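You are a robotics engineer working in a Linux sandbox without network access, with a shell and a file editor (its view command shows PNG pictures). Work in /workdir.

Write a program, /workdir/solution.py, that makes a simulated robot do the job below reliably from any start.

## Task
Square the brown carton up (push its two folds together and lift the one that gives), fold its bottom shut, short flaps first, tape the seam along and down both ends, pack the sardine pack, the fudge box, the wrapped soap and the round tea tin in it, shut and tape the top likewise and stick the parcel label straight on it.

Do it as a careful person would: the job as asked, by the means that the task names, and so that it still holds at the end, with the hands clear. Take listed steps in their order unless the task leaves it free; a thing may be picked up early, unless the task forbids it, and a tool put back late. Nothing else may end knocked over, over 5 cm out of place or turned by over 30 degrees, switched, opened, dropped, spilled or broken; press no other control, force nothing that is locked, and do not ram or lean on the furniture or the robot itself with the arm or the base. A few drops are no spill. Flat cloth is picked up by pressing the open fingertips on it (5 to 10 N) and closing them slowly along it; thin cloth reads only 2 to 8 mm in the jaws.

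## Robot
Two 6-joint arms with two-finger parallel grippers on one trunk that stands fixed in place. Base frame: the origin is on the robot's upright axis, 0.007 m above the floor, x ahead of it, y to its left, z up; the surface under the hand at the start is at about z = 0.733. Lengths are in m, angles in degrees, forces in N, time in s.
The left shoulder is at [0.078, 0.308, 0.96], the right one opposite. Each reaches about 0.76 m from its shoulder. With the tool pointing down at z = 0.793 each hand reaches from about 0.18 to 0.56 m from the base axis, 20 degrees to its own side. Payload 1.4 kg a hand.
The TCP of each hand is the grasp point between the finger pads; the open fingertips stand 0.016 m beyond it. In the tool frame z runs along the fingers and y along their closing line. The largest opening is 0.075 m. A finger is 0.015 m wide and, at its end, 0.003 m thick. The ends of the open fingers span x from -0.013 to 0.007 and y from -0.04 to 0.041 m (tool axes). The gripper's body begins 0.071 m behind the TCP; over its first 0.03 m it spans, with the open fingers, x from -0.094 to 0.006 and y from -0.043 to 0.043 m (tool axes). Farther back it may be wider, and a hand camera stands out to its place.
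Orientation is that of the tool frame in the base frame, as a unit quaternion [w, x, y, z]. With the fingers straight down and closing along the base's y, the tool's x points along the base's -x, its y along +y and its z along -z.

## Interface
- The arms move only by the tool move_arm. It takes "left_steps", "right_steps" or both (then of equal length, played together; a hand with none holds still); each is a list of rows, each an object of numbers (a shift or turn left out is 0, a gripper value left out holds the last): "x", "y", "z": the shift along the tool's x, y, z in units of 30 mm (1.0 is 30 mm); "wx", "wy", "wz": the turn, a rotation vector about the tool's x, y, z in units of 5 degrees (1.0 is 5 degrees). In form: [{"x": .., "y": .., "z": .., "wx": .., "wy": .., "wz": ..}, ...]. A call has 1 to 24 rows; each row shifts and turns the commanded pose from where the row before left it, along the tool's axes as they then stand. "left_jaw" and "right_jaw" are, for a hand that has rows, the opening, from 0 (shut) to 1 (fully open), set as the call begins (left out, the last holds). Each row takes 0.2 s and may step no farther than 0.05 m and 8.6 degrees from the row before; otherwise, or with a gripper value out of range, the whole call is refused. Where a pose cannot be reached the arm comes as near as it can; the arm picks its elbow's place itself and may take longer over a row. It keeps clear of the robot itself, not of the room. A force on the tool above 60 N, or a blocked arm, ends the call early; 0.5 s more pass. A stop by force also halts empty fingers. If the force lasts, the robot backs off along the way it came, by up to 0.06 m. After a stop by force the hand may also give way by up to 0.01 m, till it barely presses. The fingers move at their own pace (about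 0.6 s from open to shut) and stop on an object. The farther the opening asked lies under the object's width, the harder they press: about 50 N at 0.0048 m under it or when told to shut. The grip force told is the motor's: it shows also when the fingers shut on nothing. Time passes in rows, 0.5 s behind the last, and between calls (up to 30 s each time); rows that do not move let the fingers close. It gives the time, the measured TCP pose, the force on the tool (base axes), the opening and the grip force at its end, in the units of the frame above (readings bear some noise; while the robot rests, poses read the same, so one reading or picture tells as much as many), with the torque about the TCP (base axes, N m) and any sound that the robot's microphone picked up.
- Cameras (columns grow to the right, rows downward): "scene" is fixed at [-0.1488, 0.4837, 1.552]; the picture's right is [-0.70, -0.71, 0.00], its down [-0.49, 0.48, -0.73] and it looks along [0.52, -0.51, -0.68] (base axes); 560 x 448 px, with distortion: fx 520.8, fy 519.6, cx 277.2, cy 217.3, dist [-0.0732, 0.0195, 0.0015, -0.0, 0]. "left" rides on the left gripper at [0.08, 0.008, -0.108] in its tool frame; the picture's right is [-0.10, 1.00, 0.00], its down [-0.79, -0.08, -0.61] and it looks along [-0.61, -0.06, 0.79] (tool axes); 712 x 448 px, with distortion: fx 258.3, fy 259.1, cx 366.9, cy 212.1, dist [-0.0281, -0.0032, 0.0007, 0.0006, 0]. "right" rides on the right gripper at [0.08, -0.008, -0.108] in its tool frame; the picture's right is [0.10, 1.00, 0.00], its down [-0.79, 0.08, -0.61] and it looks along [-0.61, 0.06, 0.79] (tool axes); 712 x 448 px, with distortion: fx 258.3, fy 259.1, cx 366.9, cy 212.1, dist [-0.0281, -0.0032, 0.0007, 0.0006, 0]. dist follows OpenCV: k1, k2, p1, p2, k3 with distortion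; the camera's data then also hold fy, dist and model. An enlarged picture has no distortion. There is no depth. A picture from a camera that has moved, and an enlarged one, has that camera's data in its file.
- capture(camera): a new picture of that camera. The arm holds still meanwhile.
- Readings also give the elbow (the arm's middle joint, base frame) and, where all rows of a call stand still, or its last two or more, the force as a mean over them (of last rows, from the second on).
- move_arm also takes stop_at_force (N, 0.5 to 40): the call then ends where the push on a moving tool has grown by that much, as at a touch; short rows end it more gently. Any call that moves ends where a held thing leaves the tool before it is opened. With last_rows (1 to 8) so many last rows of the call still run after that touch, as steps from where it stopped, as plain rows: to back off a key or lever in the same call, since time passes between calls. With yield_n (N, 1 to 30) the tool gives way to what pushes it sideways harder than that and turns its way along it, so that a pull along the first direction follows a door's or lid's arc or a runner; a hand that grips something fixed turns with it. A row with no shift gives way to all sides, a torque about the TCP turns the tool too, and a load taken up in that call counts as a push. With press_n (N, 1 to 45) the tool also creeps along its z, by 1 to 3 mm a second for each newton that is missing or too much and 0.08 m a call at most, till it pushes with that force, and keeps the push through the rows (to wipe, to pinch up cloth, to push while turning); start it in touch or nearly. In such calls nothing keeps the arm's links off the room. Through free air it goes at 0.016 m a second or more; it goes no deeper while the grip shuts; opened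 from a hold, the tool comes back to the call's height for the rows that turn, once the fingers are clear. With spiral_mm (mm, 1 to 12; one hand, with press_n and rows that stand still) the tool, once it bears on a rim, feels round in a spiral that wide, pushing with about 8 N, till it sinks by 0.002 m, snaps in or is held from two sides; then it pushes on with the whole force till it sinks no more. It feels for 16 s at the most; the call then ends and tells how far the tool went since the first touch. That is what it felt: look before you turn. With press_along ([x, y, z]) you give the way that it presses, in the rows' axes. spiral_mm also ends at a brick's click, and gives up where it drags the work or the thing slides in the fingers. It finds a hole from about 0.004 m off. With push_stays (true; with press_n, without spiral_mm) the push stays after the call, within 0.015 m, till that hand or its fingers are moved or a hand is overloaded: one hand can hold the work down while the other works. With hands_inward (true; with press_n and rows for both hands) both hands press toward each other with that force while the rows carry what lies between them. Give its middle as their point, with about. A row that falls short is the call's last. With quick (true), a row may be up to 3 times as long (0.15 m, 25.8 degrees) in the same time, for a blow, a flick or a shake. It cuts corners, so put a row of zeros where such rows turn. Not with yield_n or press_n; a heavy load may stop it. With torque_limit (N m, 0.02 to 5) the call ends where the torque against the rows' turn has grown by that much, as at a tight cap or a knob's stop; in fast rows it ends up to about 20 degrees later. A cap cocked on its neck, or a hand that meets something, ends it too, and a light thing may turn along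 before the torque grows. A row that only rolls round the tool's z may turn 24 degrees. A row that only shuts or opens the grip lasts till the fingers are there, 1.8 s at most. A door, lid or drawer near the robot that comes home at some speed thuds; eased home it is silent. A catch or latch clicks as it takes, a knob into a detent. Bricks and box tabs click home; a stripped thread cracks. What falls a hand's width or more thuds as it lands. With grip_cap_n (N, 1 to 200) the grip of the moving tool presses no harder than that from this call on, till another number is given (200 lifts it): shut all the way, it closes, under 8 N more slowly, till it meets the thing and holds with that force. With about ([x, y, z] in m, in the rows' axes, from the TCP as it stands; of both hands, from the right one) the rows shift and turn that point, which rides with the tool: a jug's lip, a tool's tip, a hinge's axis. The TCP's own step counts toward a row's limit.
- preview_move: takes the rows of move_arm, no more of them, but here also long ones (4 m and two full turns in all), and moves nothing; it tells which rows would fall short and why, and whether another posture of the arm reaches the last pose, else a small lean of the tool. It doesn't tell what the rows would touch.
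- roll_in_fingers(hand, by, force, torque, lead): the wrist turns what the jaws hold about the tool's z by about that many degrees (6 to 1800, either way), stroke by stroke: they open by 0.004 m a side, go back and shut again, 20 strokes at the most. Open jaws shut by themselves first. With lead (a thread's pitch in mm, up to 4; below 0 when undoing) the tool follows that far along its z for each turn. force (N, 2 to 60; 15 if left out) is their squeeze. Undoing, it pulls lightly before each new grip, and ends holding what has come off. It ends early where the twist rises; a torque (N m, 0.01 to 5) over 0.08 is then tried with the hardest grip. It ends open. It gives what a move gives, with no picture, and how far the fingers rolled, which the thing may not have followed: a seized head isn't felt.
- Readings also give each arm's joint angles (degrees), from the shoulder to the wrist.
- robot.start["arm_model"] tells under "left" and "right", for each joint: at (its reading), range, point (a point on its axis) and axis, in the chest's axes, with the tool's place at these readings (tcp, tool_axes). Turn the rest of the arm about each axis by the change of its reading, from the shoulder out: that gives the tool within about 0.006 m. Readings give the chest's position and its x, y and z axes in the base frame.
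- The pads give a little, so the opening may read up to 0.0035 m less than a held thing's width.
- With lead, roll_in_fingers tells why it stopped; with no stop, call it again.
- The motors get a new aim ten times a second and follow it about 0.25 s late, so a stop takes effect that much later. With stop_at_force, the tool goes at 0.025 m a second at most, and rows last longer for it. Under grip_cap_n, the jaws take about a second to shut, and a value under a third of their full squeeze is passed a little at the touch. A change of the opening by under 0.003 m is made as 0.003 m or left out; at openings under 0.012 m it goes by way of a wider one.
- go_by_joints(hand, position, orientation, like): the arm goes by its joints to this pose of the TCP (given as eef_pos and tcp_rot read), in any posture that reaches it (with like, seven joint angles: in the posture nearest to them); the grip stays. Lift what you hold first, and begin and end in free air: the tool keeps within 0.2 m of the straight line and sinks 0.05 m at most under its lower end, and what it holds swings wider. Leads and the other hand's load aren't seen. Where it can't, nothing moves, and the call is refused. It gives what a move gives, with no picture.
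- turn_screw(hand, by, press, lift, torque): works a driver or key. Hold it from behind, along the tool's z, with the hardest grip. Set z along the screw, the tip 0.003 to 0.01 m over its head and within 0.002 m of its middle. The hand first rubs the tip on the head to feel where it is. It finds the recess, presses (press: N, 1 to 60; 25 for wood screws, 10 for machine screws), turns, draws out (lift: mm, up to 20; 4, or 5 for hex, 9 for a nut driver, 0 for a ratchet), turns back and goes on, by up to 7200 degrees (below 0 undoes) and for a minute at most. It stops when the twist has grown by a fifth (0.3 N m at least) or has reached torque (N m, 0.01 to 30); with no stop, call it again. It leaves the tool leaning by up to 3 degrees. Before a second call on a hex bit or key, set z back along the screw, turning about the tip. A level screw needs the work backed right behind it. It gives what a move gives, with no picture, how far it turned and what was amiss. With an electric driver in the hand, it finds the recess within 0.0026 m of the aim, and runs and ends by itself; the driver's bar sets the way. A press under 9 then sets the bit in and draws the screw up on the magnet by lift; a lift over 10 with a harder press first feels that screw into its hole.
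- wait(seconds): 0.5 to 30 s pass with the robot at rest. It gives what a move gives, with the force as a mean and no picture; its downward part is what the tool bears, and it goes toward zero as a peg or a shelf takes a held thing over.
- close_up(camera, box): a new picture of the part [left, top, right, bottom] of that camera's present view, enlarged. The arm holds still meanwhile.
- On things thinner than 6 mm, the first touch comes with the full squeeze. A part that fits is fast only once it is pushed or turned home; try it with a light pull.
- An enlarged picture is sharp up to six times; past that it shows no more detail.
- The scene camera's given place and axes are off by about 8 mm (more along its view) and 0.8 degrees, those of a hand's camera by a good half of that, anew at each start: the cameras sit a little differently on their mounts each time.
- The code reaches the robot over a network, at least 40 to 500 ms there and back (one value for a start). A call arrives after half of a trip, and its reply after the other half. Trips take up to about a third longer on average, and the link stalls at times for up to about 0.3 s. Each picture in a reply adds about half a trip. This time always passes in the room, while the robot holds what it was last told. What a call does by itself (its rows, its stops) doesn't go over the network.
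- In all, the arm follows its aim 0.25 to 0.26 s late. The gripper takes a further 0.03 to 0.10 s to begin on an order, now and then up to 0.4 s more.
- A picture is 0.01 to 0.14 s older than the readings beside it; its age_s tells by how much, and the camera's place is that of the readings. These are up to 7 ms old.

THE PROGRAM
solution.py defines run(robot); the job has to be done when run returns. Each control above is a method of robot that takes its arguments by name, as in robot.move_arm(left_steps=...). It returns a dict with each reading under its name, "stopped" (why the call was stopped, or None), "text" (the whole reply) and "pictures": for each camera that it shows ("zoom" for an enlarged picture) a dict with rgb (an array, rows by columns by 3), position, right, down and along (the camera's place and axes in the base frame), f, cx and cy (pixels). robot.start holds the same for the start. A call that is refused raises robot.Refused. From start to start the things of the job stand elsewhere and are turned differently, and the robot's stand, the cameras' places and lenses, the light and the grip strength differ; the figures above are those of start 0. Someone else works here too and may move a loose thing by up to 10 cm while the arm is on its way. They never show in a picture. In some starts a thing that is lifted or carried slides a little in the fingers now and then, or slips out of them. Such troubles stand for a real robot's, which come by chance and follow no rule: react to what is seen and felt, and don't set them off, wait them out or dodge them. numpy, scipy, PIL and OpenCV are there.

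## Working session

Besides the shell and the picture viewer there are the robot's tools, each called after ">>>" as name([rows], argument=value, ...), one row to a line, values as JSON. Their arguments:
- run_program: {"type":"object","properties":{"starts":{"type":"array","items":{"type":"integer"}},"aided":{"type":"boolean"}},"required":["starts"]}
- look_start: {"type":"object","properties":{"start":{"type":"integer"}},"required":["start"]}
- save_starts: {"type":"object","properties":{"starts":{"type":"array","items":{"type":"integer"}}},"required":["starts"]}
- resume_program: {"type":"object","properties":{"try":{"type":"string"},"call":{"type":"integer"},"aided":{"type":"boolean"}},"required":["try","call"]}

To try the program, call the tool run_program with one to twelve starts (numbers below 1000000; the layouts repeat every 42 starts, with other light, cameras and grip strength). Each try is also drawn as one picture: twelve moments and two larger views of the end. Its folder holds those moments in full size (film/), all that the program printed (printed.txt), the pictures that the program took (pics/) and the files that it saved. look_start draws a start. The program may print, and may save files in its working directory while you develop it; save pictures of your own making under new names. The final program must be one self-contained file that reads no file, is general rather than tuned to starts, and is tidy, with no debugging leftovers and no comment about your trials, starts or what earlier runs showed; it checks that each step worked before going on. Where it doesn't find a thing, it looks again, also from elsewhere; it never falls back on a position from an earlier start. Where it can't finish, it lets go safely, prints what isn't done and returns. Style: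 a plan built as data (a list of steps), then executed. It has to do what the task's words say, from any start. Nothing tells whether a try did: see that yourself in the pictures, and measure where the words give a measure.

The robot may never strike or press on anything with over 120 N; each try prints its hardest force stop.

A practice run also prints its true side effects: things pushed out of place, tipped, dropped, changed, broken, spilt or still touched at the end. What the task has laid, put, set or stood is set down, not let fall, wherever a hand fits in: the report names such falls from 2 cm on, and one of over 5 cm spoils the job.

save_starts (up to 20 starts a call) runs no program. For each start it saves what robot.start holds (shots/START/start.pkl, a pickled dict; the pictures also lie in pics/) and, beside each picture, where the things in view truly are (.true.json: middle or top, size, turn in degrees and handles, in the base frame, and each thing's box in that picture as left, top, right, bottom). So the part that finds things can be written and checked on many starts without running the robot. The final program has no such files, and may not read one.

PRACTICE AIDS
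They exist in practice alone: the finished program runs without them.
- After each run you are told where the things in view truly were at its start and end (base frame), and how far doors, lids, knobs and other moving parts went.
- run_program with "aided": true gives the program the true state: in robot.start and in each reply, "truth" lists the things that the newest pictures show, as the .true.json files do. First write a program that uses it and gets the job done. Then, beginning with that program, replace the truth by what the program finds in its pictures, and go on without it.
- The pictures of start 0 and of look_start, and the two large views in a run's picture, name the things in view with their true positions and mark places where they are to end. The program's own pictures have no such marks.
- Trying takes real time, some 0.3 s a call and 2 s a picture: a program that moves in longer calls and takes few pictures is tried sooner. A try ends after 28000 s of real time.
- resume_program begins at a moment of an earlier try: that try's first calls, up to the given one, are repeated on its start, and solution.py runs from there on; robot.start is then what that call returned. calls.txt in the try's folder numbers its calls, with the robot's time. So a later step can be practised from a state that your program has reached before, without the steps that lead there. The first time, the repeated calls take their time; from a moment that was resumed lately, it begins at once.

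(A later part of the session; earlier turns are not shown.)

```bash
cd /workdir; wc -l p/*.py; cat mk.sh; cat p/taper.py
```

```text
   143 p/arms.py
   235 p/closer.py
   401 p/former.py
   119 p/geometry.py
   183 p/handler.py
    85 p/harness.py
   115 p/job.py
   128 p/labeller.py
   115 p/models.py
   180 p/mover.py
    98 p/packer.py
   202 p/planner.py
   244 p/rig.py
   250 p/sight.py
   137 p/survey.py
   174 p/taper.py
    19 p/trace_dev.py
   100 p/turner.py
  2928 total
#!/bin/bash
# mk.sh [stop index] [most failures] : write the dev stub as solution.py (modules are frozen in a snapshot so that p/ may be edited during a run)
S=/workdir/snap/$(date +%s); mkdir -p $S; cp /workdir/p/*.py $S
cat > /workdir/solution.py <<F
import os; os.environ['OPENBLAS_NUM_THREADS']='1'
import sys; sys.path.insert(0,'$S')
from job import *
import harness
def run(robot):
    harness.H.stop,harness.H.most=${1:-99},${2:-99}
    j,i=harness.begin(Job,robot)
    try: log('LEFT',[s.what for s in j.carry_out(PLAN)][:1])
    except Exception: log('CRASH',harness.traceback.format_exc()[-900:])
F
from turner import *

# ---------------------------------------------------------------- taping

# The roller's way: along the seam and above it, the gun's backward lean, and the push along the seam and upward.
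# It goes lightly round the edges, where a push would make it jump.
END = LENGTH / 2 + CARD / 2 + ROLLER
TAPE_WAY = np.array([(-END - 0.05, -0.03, 12, 0, 0), (-END - 0.004, -0.068, 12, 0, 0), (-END, -0.068, 12, 6.2, 0), (-END, -0.009, 12, 6.2, 0),
                     (-END, -0.007, 12, 1, 0), (-END + 0.002, 0.015, 14, 0.5, 0), (-END + 0.028, ROLLER + 0.002, 16, 0.5, 0),
                     (-END + 0.028, ROLLER, 16, 0.7, -6), (0.01, ROLLER, 16, 0.7, -6), (END - 0.045, ROLLER, -25, 0.7, -6),
                     (END - 0.025, ROLLER, -30, 0, -6), (END - 0.025, ROLLER, -30, 0, -1), (END + 0.002, 0.012, -40, 0, 0),
                     (END + 0.002, -0.016, -45, 0, 0), (END, -0.016, -45, -6, 0), (END, -0.068, -45, -6, 0), (END + 0.004, -0.068, -45, 0, 0),
                     (END + 0.045, -0.066, -31, 0, 0)])

# The way's stretches: from which row to which, and how often the tape is heard to pay out on them if it sticks all along.
UP_WALL, FIRST_HALF, SECOND_HALF, DOWN_WALL, CUT = (0, 3, 3), (3, 8, 7), (8, 10, 5), (10, 15, 3), (15, 17, 0)
HANDOVER = SECOND_HALF[0]


def gun_poses(S, way):
    return S @ pose(way[:, :1] * X + way[:, 1:2] * Z, rot(Y, -way[:, 2]) @ axes(Y, -Z))


def gun_grips(for_taping):
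    """Tool poses on the gun's handle, and what each costs. For taping, the hand's camera has to be over the roll."""
    tilt, ahead = (grid(range(14, 30, 3), [1]) if for_taping else grid(range(-5, 36, 5), (1, -1))).T
    return pose(-0.004 * Z, rot(Y, -tilt) @ axes(-Z, ahead[:, None] * X)), ((tilt - 20) / (9 if for_taping else 40)) ** 2


class Taper(Turner):
    """Tapes a seam with the gun in the right hand, while the left one holds the carton."""

    def gun_places(self, steps):
        """Level frames for the gun, shifted and turned about its roll from where it belongs, and what each costs for lack of room."""
        gun = self.home["tape gun"]
        roll = apply(gun.pose, ROLL)
        places = pose(roll + steps * [1, 1, 0], rot(Z, steps[:, 2])) @ pose(-roll)
        return places @ gun.pose @ GUN_HOLD, self.crowding(places, shape("tape gun", gun), self.solids("tape gun"), 0.03, 0.03)

    def take_gun(self):
        """Take the gun in a grip that reaches all along the seam. If the wrist cannot do so where it lies, lay it more handily first."""
        grips, prefer = gun_grips(True)
        stages = [Stage(gun @ GUN_HOLD @ grips @ turn(Y, slid), 0, ()) for gun in gun_poses(seam_frame(self.carton), TAPE_WAY) for slid in (-3, 3)]
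        prefer = prefer + np.minimum(2 * self.rate("right", stages, stay=0), DOABLE)
        errand = Errand("tape gun", grips, prefer - prefer.min())
        if self.pick_plan("right", errand)[0] > FAIR:
            steps = grid(np.arange(-0.12, 0.05, 0.02), np.arange(0, 0.13, 0.02), range(-10, 51, 10))
            goals, costs = self.gun_places(steps)
            costs += self.rate("right", [Stage(goals @ grips[prefer.argmin()], OPEN, self.solids("tape gun"))], stay=0) + np.linalg.norm(steps / [0.15, 0.15, 90], axis=1)
            best = np.argsort(costs)[:20]
            aside = Errand("tape gun", *gun_grips(False), goals[best], costs[best] - costs.min())
            self.put(self.take(aside, ["right"]), aside)
        self.take(errand, ["right"])

    def return_gun(self, attempt):
        """Lay the gun back where it belongs; by way of another grip, if the wrist cannot do so with this one."""
        steps = grid(np.arange(-0.12, 0.05, 0.01), np.arange(-0.02, 0.13, 0.01), range(-15, 51, 5))
        goals, costs = self.gun_places(steps)
        amiss = np.linalg.norm(steps / [0.028, 0.028, 17], axis=1)
        near = Errand("tape gun", *gun_grips(False), goals, costs - costs.min() + np.minimum(amiss, 1) ** 2 + 2 * (amiss > 1) + 0.1 * amiss)
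        if self.load["right"].name:
            self.check_held("right")
            self.put("right", near)
            self.close_look("right", "tape gun")
        for again in (True, False):
            far, turned = gap(*(gun.pose @ pose(GUN_MIDDLE) for gun in (self.things["tape gun"], self.home["tape gun"])))
            log("   gun is off by", mm(far), turned)  #D
            if far < 0.035 and turned < 21:
                return
            if again:
                home = near._replace(goals=goals[amiss < 1], costs=amiss[amiss < 1] ** 2)
                self.put(self.take(home, ["right"]), home)
                self.close_look("right", "tape gun")
        raise Failed("the tape gun is not back in its place")

    def tape_plan(self, carton, end, grip):
        """The right hand's way with the gun, and the left hand's two holds: first on both long flaps, then beside the seam.

        Both fingertips have to bear, as one alone would dig into the card."""
        S, solids = seam_frame(carton), self.solids("carton", "tape gun")
        shut = shape("carton", bent(carton, {(wall, end): 90 for wall in WALLS}))
        guns = gun_poses(S, TAPE_WAY)
        held = balls_round(shape("tape gun", Thing(pose())), grip)
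        way = self.choose("right", [Stage(gun @ grip, 0.022, solids, held=held) for gun in guns], stay=0)
        bulk = [solid._replace(half=np.add(solid.half, 0.012 * bool(solid.colour))) for solid in shape("tape gun", Thing(pose()))]
        passing = [(moved(gun, bulk), q) for gun, q in zip(guns, self.arms["right"].inverse(way.poses)[0])]
        along, tilt, flip = grid((0.065, 0.08), range(-10, 61, 5), (0, 180)).T
        first = S @ tip_at(np.outer(along, X), rot(Y, 180 + tilt) @ rot(Z, flip))
        spots = np.repeat(grid((0.06, 0.03, 0, -0.03), [-0.068], [0]), len(ANY_TURN), 0)
        second = tip_on(apply(S, spots), np.tile(ANY_TURN, (4, 1, 1)), Z)
        holds, aslant = [], 2 * (1 + second[:, 2, 2]) ** 2 + 8 * second[:, 2, 1] ** 2
        for poses, opening, moments, prefer in ((first, OPEN, passing[HANDOVER:HANDOVER + 1], ((tilt - 25) / 40) ** 2 + 10 * (along - 0.065)),
                                                (second, 0, passing[HANDOVER:], aslant + ((spots[:, 0] + 0.03) / 0.05) ** 2)):
            stages = [Stage(pose((0.03 + 0.6 * opening) * Z) @ poses, opening, solids + moments[0][0], other=moments[0][1])]
            holds.append(self.choose("left", stages + [Stage(poses, opening, solids + gun, shut, other=q) for gun, q in moments], prefer))
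        return way, *holds

    def set_for_taping(self, attempt, end):
        """Set the carton so that the gun gets all along its seam. If the gun is in the hand already, it is put back for this only at need."""
        def cost(carton, grip=GUN_HOLD @ gun_grips(True)[0][2]):
            return max(0, np.dot([choice.cost for choice in self.tape_plan(carton, end, grip)], [3, 1, 1]) - 2)

        if self.load["right"].name:
            if cost(self.watch(free=["left"]), inv(self.load["right"].thing.pose)) < 2 * FAIR:
                return
            self.return_gun(0)
        self.set_handy(attempt, TAPING, further_cost=cost)

    def roll(self, S, way):
        """Run the roller through these rows of its way. Where it presses, it follows the card as that yields, and is held back if it runs ahead."""
        grip, plane = inv(self.load["right"].thing.pose), S[:3, :3:2]
        for start, goal in zip(way, way[1:]):
            for step in np.linspace(start, goal, int(np.linalg.norm((goal - start)[:2]) / 0.017) + 2)[1:]:
                gun, push, inward = gun_poses(S, step[None])[0], plane @ step[3:], plane @ np.sign(np.trunc(step[3:] / 3))
                sunk = np.clip((self.point("right") - gun[:3, 3]) @ inward, -0.006, 0.014) if self.push["right"] @ inward > 3 else 0.006
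                onward = plane @ np.sign(np.trunc((goal - start)[:2] / 0.01)) * inward.any()
                gun = pose(sunk * inward + 0.8 * min(0, self.lag("right") @ onward) * onward) @ gun
                heard = len(self.sounds)  #D
                self.creep({"right": gun @ grip}, 0.004, 2, 4, {"right": unit(push)}, speed=0.04, push={"right": push})
                log("     roll", mm(step[:2]), mm(apply(inv(S), self.point("right"))), (self.effort("right") @ S[:3, :3]).round(), self.sounds[heard:].replace("heard: ", ""))  #D
                if self.opening("right") < 0.012:
                    raise Failed("the tape gun slipped out of the jaws")
                if np.linalg.norm(self.lag("right")) > 0.022:
                    raise Failed("the tape gun's roller left its way")

    def lay_tape(self, S, *stretches):
        """Roll along stretches, and to and fro over each, more firmly, if too little tape paid out. Gives whether it stuck all along."""
        stuck = True
        for first, last, pieces in stretches:
            way, self.sounds = TAPE_WAY[first:last + 1], ""
            self.roll(S, way)
            log("   rips", self.sounds.count("rip"), "of", pieces)  #D
            if self.sounds.count("rip") < pieces:
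                firm, self.sounds = way[np.abs(way[:, 3:] - way[-1, 3:]).max(1) < 1] * [1, 1, 1, 1.25, 1.4], ""
                back = np.where(np.abs(firm[:, 3:4]) < 1, [1, 1, 1, -1, 1], 1) * firm
                self.roll(S, [*back[::-1], *firm])
                log("   again", self.sounds.count("rip"))  #D
                stuck &= self.sounds.count("rip") >= 2 * pieces - 3
        return stuck

    def tape(self, attempt, end):
        """Press the long flaps shut, and lay tape up one end of the carton, along the seam and down the other end."""
        self.shut.discard(end)
        if not self.load["right"].name:
            self.take_gun()
        for _ in range(2):
            way, first, second = self.tape_plan(self.watch(free=["left"]), end, inv(self.load["right"].thing.pose))
            log("   tape", why(way, first, second))  #D
            self.come_to([way, first], (None, OPEN))
            self.check_held("right")
        self.move({"left": pose(0.035 * Z) @ first.poses[1]}, 0.05)
        self.creep({"left": first.poses[1]}, 0.005, 2, loose={"left": Z}, speed=GENTLY, push={"left": -20 * Z})
        carton = self.watch(bent(self.carton, {(wall, end): 90 for wall in WALLS}), free=())
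        if flap_angles(carton, LONG, end).min() < 78:
            raise Failed("the long flaps did not go down")
        S, self.things["carton"] = seam_frame(carton), bent(carton, {(wall, end): 90 for wall in WALLS})
        self.shut.add(end)
        self.load["right"] = self.load["right"]._replace(point=self.load["right"].thing.pose[:3, 3])
        stuck = self.lay_tape(S, UP_WALL, FIRST_HALF)
        self.ease(*SIDES, right=-6 * Z)
        self.move({"left": first.poses[0]}, 0.05)
        second = self.tape_plan(self.watch(free=()), end, inv(self.load["right"].thing.pose))[2]
        log("   second", why(second))  #D
        self.come_to([second])
        self.creep({"left": second.poses[1]}, 0.004, 2, loose={"left": Z}, speed=0.035)
        self.move({"left": second.poses[1]}, rest=3, push={"left": (0.7 * len(self.packed) - 20) * Z})
        S = seam_frame(self.watch(free=()))
        stuck &= self.lay_tape(S, SECOND_HALF, DOWN_WALL, CUT)
        self.load["right"] = self.load["right"]._replace(point=TIP)
        self.lift_off("left")
        log("   lifted off", mm(self.lag("left")), self.effort("left").round())  #D
        self.lookout("left", S[:3, 3], 0.5, 0.45)
        if not stuck:
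            raise Failed("the tape did not stick all along")
```

```bash
cd /workdir; cat p/closer.py; cat p/job.py
```

```text
from former import *

# ---------------------------------------------------------------- folding the flaps shut

# What it usually takes at a fingertip to fold a flap, and the most that is tried.
SHORT_FORCES, LONG_FORCES = (3.5, 9), (6.5, 14)

# A long flap keeps the short ones down when it is half shut. Two that are no more than ajar can be pressed shut with one open hand.
HALF_SHUT, AJAR = 50, 40

# The middle of the fingers' slanting backs, in the tool frame.
BACKS = np.array([-0.048, 0, -0.0235])


def spring_back(most):
    """The angle at which a flap comes to rest after it was folded this far."""
    return 0.66 * (most - 12)


def seam_frame(carton):
    """A level frame in the middle of the upper end's shut face, with x along the seam towards the robot's left."""
    along = unit(carton.pose[:3, 0] * [1, 1, 0])
    middle = np.mean([carton_plates(carton)[wall].pose[:3, 3] for wall in WALLS], 0) + (HEIGHT + CARD) / 2 * Z
    return pose(middle, axes(Z, along * np.sign(along @ [-0.5, 0.87, 0])))


def touching(plate, points, turns):
    """Tool poses with the shut tips at points on a plate, backed off till the hand just touches it; and by how far."""
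    balls, poses = np.vstack(hand_parts(0)), tip_at(apply(plate.pose, points), turns)
    local = carry(inv(plate.pose) @ poses, balls)
    over = (np.abs(local[..., 0]) < plate.half[0] + 0.004) & (np.abs(local[..., 2]) < plate.half[2] + 0.006)
    back = np.where(over, plate.half[1] + balls[:, 3] - local[..., 1], 0).max(-1)
    return pose(back[..., None] * plate.pose[:3, 1]) @ poses, back


class Closer(Former):
    """Folds an end of the carton shut."""

    def stroke(self, side, hinge, cartons, turns, spots, prefer, others, swept=()):
        """The best way for a hand to come to a flap and push it through the carton's states, while the other arm takes these postures.

        Of the turns, one is picked for the stroke's second half, and then another to begin with."""
        plates = [carton_plates(carton) for carton in cartons]
        flaps, solids, count = [P.pop(hinge) for P in plates], self.solids("carton"), len(cartons)
        plates[-1].update(enumerate(swept))

        def stages_for(numbers, runs, spots):
            poses, backs = zip(*[touching(flaps[n], spots, R) for n, R in zip(numbers, runs)])
            stages = [Stage(P, 0, solids, list(plates[n].values()), other=others[n]) for n, P in zip(numbers, poses)]
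            return stages, (np.array(backs) ** 2).mean(0) / 0.015 ** 2

        stages, cost = stages_for(range(count // 2 + 1, count), [turns] * count, spots)
        best = self.choose(side, stages, prefer + cost).index
        swing = logm(turns[best].T @ turns)
        near = np.flatnonzero((np.linalg.norm(swing, axis=1) < 1) & (spots == spots[best]).all(1))
        shares = np.clip(1.2 - 1.2 * np.arange(count) / (count // 2 + 1), 0, 1)
        stages, cost = stages_for(range(count), [turns[best] @ expm(share * swing[near]) for share in shares], spots[best])
        outward = flaps[0].pose[:3, 1]
        coming = [Stage(pose(0.03 * outward + 0.05 * Z) @ stages[0].poses, 0, solids + shape("carton", cartons[0]), other=others[0]),
                  stages[0]._replace(poses=pose(0.015 * outward) @ stages[0].poses)]
        return self.choose(side, coming + stages, 0.5 * (prefer[near] + prefer[best]) + cost + (swing[near] ** 2).sum(1))

    def short_strokes(self, carton, end, most):
        """The hands push the short flaps towards each other at their middles, which leaves the carton square and in place."""
        along, plates = seam_frame(carton)[:3, 0], carton_plates(carton)
        hinges = [(wall, end) for wall in sorted(SHORT, key=lambda wall: -plates[wall].pose[:3, 3] @ along)]
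        cartons = [bent(carton, dict(zip(hinges, pair))) for pair in np.linspace([angle(carton, hinge) for hinge in hinges], most, 9)]
        choices, others, spots = [], [None] * 9, np.tile((0.06 - FLAP / 2) * Z, (len(ANY_TURN), 1))
        for side, hinge in zip(SIDES, hinges):
            choices.append(self.stroke(side, hinge, cartons, ANY_TURN, spots, np.zeros(len(spots)), others))
            others = self.arms[side].inverse(choices[-1].poses[2:])[0]
        return hinges, cartons, choices

    def bridge(self, carton, hinge, others):
        """The right hand's way to hold both short flaps down with its fingers' slanting backs, while the left one bends a long flap."""
        S = seam_frame(carton)
        aside = -carton_plates(carton)[hinge[0]].pose[:3, 1]
        lean, twist, off = grid(range(-12, 13, 4), range(-20, 21, 4), (0.014, 0.02, 0.026, 0.032, 0.038)).T
        turns = S[:3, :3] @ rot(Z, 180 + twist) @ rot(X, lean) @ rot(Y, 225)
        down = pose(S[:3, 3] + off[:, None] * aside - 0.001 * Z - turns @ BACKS, turns)
        held = carton_plates(bent(carton, {hinge: HALF_SHUT}))
        stages = [Stage(P, 0, self.solids("carton"), [held[wall, hinge[1]] for wall in LONG], other=q) for q in others for P in (pose(0.1 * Z) @ down, down)]
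        return self.choose("right", stages, (twist / 30) ** 2 + (lean / 25) ** 2)

    def long_bend(self, carton, hinge, waiting=None):
        """How the left hand bends a long flap in its jaws, which doesn't shove the carton as a push would; and the carton then.

        The right hand holds the short flaps down, unless it is waiting in the given posture on the other long flap."""
        carton = bent(carton, {(wall, hinge[1]): 90 for wall in SHORT})
        if angle(carton, hinge) > AJAR - 8:
            return [], carton
        cartons = [bent(carton, {hinge: a}) for a in (*np.linspace(angle(carton, hinge), HALF_SHUT, 3), HALF_SHUT + 21)]
        if flap_angles(carton, LONG, hinge[1]).max() > 20:
            return [self.pinch_for("left", hinge, cartons, [waiting] * 5, slip_out=True)], cartons[-1]
        waiting = self.arms["right"].inverse(self.bridge(carton, hinge, [None]).poses[1])[0]
        pinch = self.pinch_for("left", hinge, cartons, [waiting] * 4, slip_out=True)
        return [pinch, self.bridge(carton, hinge, self.arms["left"].inverse(pinch.poses[[1, 3]])[0])], cartons[-1]

    def long_stroke(self, carton, hinge, other=None):
        """The right tip's way to shut a bent long flap, leaving room for the other one to follow; and the carton's states."""
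        cartons, along = [bent(carton, {hinge: a}) for a in np.linspace(angle(carton, hinge), 91, 3)], seam_frame(carton)[:3, 0]
        turns, off = np.tile(ANY_TURN, (3, 1, 1)), np.repeat([0.01, -0.015, -0.04], len(ANY_TURN))
        spots = np.outer(off * np.sign(carton_plates(carton)[hinge].pose[:3, 0] @ along), X) + (0.064 - FLAP / 2) * Z
        prefer, facing = 8 * np.maximum(0, 0.4 - turns[:, :, 2] @ along) ** 2 + ((off + 0.02) / 0.05) ** 2, (LONG[hinge[0] == LONG[0]], hinge[1])
        swept = [carton_plates(bent(carton, {facing: a}))[facing] for a in (35, 55, 75) if a > angle(carton, facing)]
        return self.stroke("right", hinge, cartons, turns, spots, prefer, [other, None, None], swept), cartons

    def long_cost(self, carton, hinges):
        """What it costs to fold the long flaps in this order. One that is bent already should come first."""
        cost, waiting = max(0, angle(carton, hinges[1]) - angle(carton, hinges[0]) - 5) / 2, None
        for hinge in hinges:
            choices, carton = self.long_bend(carton, hinge, waiting)
            stroke, (*_, carton) = self.long_stroke(carton, hinge)
            cost, waiting = cost + sum(choice.cost for choice in choices + [stroke]), self.arms["right"].inverse(stroke.poses[-1])[0]
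        return cost

    def push_flaps(self, hinges, cartons, ways):
        """Take the hands along their ways, a pose for each state of the carton, and push as hard as their flaps need.

        Short flaps wedge between the long ones if the carton isn't quite square; they square it when the push is taken off."""
        hinges, short = dict(zip(ways, hinges)), hinges[0][0] in SHORT
        force, most = SHORT_FORCES if short else LONG_FORCES
        for n, carton in enumerate(cartons[1:], 1):
            inward = {side: -carton_plates(carton)[hinge].pose[:3, 1] for side, hinge in hinges.items()}
            for _ in range(5):
                self.creep({side: way[n] for side, way in ways.items()}, 0.005, 2, 6, inward, speed=0.06, push={side: force * inward[side] for side in ways})
                behind = np.mean([self.lag(side) @ inward[side] for side in ways])
                log("     push", n, force, [(mm(self.lag(k)), self.effort(k).round()) for k in ways])  #D
                force = np.clip(force + 200 * behind, 2, most)
                if short and behind > 0.004:
                    self.ease(*ways)
                if behind < (0.003 if carton is cartons[-1] else 0.008):
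                    rest = {hinge: max(spring_back(angle(carton, hinge)), angle(self.carton, hinge)) for hinge in hinges.values()}
                    self.things["carton"] = bent(self.carton, rest)
                    break
            if n % 2 == (len(cartons) - 1) % 2:  #D
                self.shoot("scene", corners(shape("carton", carton)))  #D
                peek("truth", ([round(angle(carton, h)) for h in hinges.values()]))  #D
            if behind > 0.015:
                self.move({side: way[n::-1] for side, way in ways.items()})
                raise Failed("a flap does not give")

    def crease_short(self, attempt, end):
        """Bend the short flaps in between the long ones, held in the jaws: a push on them would shove or flatten the carton."""
        for hinge in ((wall, end) for wall in SHORT):
            carton = self.watch()
            if angle(carton, hinge) < 24:
                cartons = [bent(carton, {hinge: a}) for a in (angle(carton, hinge), 25, 42, 57, 33)]
                choice = cheapest(self.pinch_for(side, hinge, cartons) for side in SIDES)
                log("   crease", why(choice))  #D
                self.make_way(choice)
                self.pinch(carton, [choice])
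                self.creep({choice.side: choice.poses[2:5]}, 0.003, 2, 4, speed=0.07, push={choice.side: -Z})
                self.wait(2)
                self.shoot("scene")  #D
                peek("truth", (mm(self.lag(choice.side)), self.effort(choice.side).round()))  #D
                self.move({choice.side: choice.poses[5]}, 0.07)
                self.things["carton"] = cartons[-1]
                self.let_go([choice])
        if flap_angles(self.watch(), SHORT, end).min() < 22:
            raise Failed("a short flap did not stay bent")

    def fold_short(self, attempt, end):
        """Fold the short flaps in, and on beyond shut, so that they spring back as little as may be."""
        carton = self.watch()
        if flap_angles(carton, SHORT, end).min() < 62:
            hinges, cartons, choices = self.short_strokes(carton, end, 132 if end == "bottom" else 116)
            log("   short", why(*choices))  #D
            self.come_to(choices)
            self.check_still(carton)
            self.move({c.side: c.poses[1] for c in choices})
            self.creep({c.side: c.poses[2] for c in choices}, 0.003, 2, 4, speed=0.06)
            self.push_flaps(hinges, cartons, {c.side: c.poses[2:] for c in choices})
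            self.wait(2)
            back = [n for n, c in enumerate(cartons, 2) if angle(c, hinges[0]) > 90][::-1]
            self.move({c.side: [*c.poses[back], self.drawn_back(c.side, c.poses[back[-1]], 0.11)] for c in choices})
            self.step_back()
            if flap_angles(self.watch(), SHORT, end).min() < 60 - 3 * attempt:
                raise Failed("the short flaps sprang back too far")

    def let_rise(self, hinge):
        """Take the right tip off a long flap, along the way on which that springs back."""
        rise = np.array([(0.002, 0.017), (0.009, 0.033), (0.02, 0.05)]) @ [carton_plates(self.carton)[hinge[0]].pose[:3, 1], Z]
        self.bias["right"] = np.zeros(6)
        self.move({"right": self.hand("right")}, rest=1)
        self.move({"right": pose(rise) @ self.hand("right")}, 0.06)
        self.things["carton"] = bent(self.carton, {hinge: spring_back(90)})
        self.move({"right": self.drawn_back("right", self.hand("right"), 0.04)})

    def shut_long(self, hinge, held):
        """Fold a long flap, and leave the right tip on it. That tip may be holding the other one down at first."""
        carton = self.carton
        choices, after = self.long_bend(carton, hinge, held and self.joints("right"))
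        log("   long", hinge, why(*choices))  #D
        if choices:
            pinch = choices[0]
            if not held:
                self.make_way(pinch)
            self.pinch(carton, [pinch])
            for bridge in choices[1:]:
                self.come_to([bridge])
                self.creep({"right": bridge.poses[1]}, 0.003, 3, 5, speed=0.07, push={"right": -2 * Z})
                self.creep({"left": pinch.poses[2:4]}, 0.004, 2, 5, speed=0.05, push={"left": -5 * Z})
                self.move({"right": bridge.poses[0]})
            self.creep({"left": pinch.poses[2 * len(choices):5]}, 0.004, 2, 5, speed=0.05, push={"left": -5 * Z})
            self.shoot("scene", corners(shape("carton", carton)))  #D
            peek("truth", ("bent", mm(self.opening("left")), mm(self.lag("left")), self.effort("left").round()))  #D
            self.things["carton"] = after
        if held:
            self.let_rise(held)
        if angle(self.watch(free=()), hinge) < angle(after, hinge) - 14:
            raise Failed("a long flap did not bend")
        stroke, cartons = self.long_stroke(self.carton, hinge, self.joints("left"))
        self.come_to([stroke])
        self.move({"right": stroke.poses[1]})
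        self.creep({"right": stroke.poses[2]}, 0.003, 2, 4, speed=0.06)
        if choices:
            self.move({"right": stroke.poses[2]}, rest=1, push={"right": -7 * Z})
            self.release("left", LOOSE)
            self.move({"left": self.hand("left") @ inv(pinch.poses[-2]) @ pinch.poses[-1]})
        self.push_flaps([hinge], cartons, {"right": stroke.poses[2:]})
        self.move({"right": stroke.poses[-1]}, rest=4, push={"right": -9 * Z})
        self.things["carton"] = bent(self.carton, {hinge: 90})

    def fold_long(self, attempt, end):
        """Fold the long flaps over the short ones."""
        carton = self.watch()
        if flap_angles(carton, LONG, end).min() < AJAR:
            first, second = min(([(wall, end) for wall in walls] for walls in (LONG, LONG[::-1])), key=lambda hinges: self.long_cost(carton, hinges))
            self.shut_long(first, None)
            self.shut_long(second, first)
            self.let_rise(second)
            self.step_back()
            if flap_angles(self.watch(), LONG, end).min() < AJAR:
                raise Failed("the long flaps sprang back too far")
from labeller import *

# ---------------------------------------------------------------- the plan


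class Job(Labeller):
    """Carries out the steps, and gets over mishaps."""

    def carefully(self, action, *arguments):
        """Do something that may fail without ending the job."""
        try:
            action(*arguments)
        except Failed as failure:
            print(f"  And {failure}.")
            log("  AND", failure)  #D

    def set_down(self):
        """If the hands carry the carton, lower it onto the table."""
        carriers = [side for side in SIDES if self.load[side].weight and not self.load[side].name]
        if carriers:
            landed = resting(self.carton, self.table)
            down, self.things["carton"] = landed.pose @ inv(self.carton.pose), landed
            self.load.update({side: Load() for side in carriers})
            self.move({side: down @ self.hand(side) for side in carriers}, 0.04, push=self.push)

    def draw_back(self, side):
        """Let go of all but what the hand is meant to carry, and raise it a little."""
        load = self.load[side] = self.load[side]._replace(point=TIP)
        if load.name in SQUEEZE and self.opening(side) < 0.012:
            fallen = stances(load.name, self.table)[0]._replace(form=load.thing.form)
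            self.things[load.name] = fallen._replace(pose=ground(self.hand(side) @ load.thing.pose, 0) @ fallen.pose)
            self.load[side] = Load()
        self.ease(side)
        if not load.name and 0.001 < self.opening(side) < 0.07:
            self.grip(side, max(0.04, self.opening(side) + 0.015))
        self.move({side: self.drawn_back(side, self.hand(side), 0.05)}, 0.08)

    def recover(self):
        """After a mishap: free both hands, take them away, and see how the carton stands."""
        self.carefully(self.wait, 2)
        self.carefully(self.set_down)
        for side in sorted(SIDES, key=lambda side: not self.load[side].name):
            self.carefully(self.draw_back, side)
        if self.home:
            for side in SIDES + SIDES[:1]:
                self.carefully(self.step_back, side)
            self.carefully(self.find_carton)

    def put_away(self, side):
        """Set down what the hand still holds."""
        load = self.load[side]
        if load.name == "tape gun":
            self.return_gun(0)
        elif load.name == "label":
            self.lay_label(0)
        elif load.name:
            good = load.thing._replace(pose=ground(self.hand(side), self.table) @ load.grip @ load.thing.pose)
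            self.put(side, self.setting_down(load.name, good))
        self.step_back(side)

    def carry_out(self, plan):
        """Gives the steps that could not be done."""
        n, failures = 0, [0] * len(plan)
        n = peek("start") or 0  #D
        while n < len(plan) and max(failures) < TRIES:
            step = plan[n]
            try:
                self.review()
                step.action(self, failures[n], *step.arguments)
                n += 1
                if peek("checkpoint", self, n, step.action.__name__): return []  #D
            except Failed as failure:
                print(f"Could not {step.what}: {failure}.")
                if peek("failed", self, n, step.action.__name__, failure): return []  #D
                failures[n] += 1
                self.recover()
                n -= step.back * (failures[n] < TRIES)
        for side in SIDES if self.home else ():
            self.carefully(self.put_away, side)
        return plan[n:]


# A step is passed over if its result holds already. When it fails, the work goes on so many steps further back.
Step = namedtuple("Step", "what action arguments back", defaults=((), 0))
TRIES = 4

PLAN = [
    Step("find the things", Job.calibrate),
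    Step("lay the flat carton handy", Job.lay_handy),
    Step("open the carton and stand it up", Job.open_up, back=1),
    Step("square the carton", Job.square, back=1),
    Step("crease the short bottom flaps", Job.crease_short, ["bottom"]),
    Step("fold the short bottom flaps", Job.fold_short, ["bottom"], back=1),
    Step("fold the long bottom flaps", Job.fold_long, ["bottom"], back=1),
    Step("set the carton handy for taping", Job.set_for_taping, ["bottom"]),
    Step("tape the bottom", Job.tape, ["bottom"], back=1),
    Step("put the tape gun back", Job.return_gun),
    Step("turn the carton over", Job.turn_over),
    *[Step(f"pack the {name}", Job.pack, [name]) for name in GOODS],
    Step("set the carton handy for folding", Job.set_handy),
    Step("crease the short top flaps", Job.crease_short, ["top"], back=1),
    Step("fold the short top flaps", Job.fold_short, ["top"], back=2),
    Step("fold the long top flaps", Job.fold_long, ["top"], back=3),
    Step("set the carton handy for taping", Job.set_for_taping, ["top"]),
    Step("tape the top", Job.tape, ["top"], back=1),
    Step("put the tape gun back", Job.return_gun),
    Step("take the label", Job.take_label),
    Step("lay the label on the carton", Job.lay_label, back=1),
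    Step("press the label down", Job.press_label),
]


def run(robot):
    left = Job(robot).carry_out(PLAN)
    print("Not done: " + "; ".join(step.what for step in left) + "." if left else "The parcel is packed, taped and labelled.")
```

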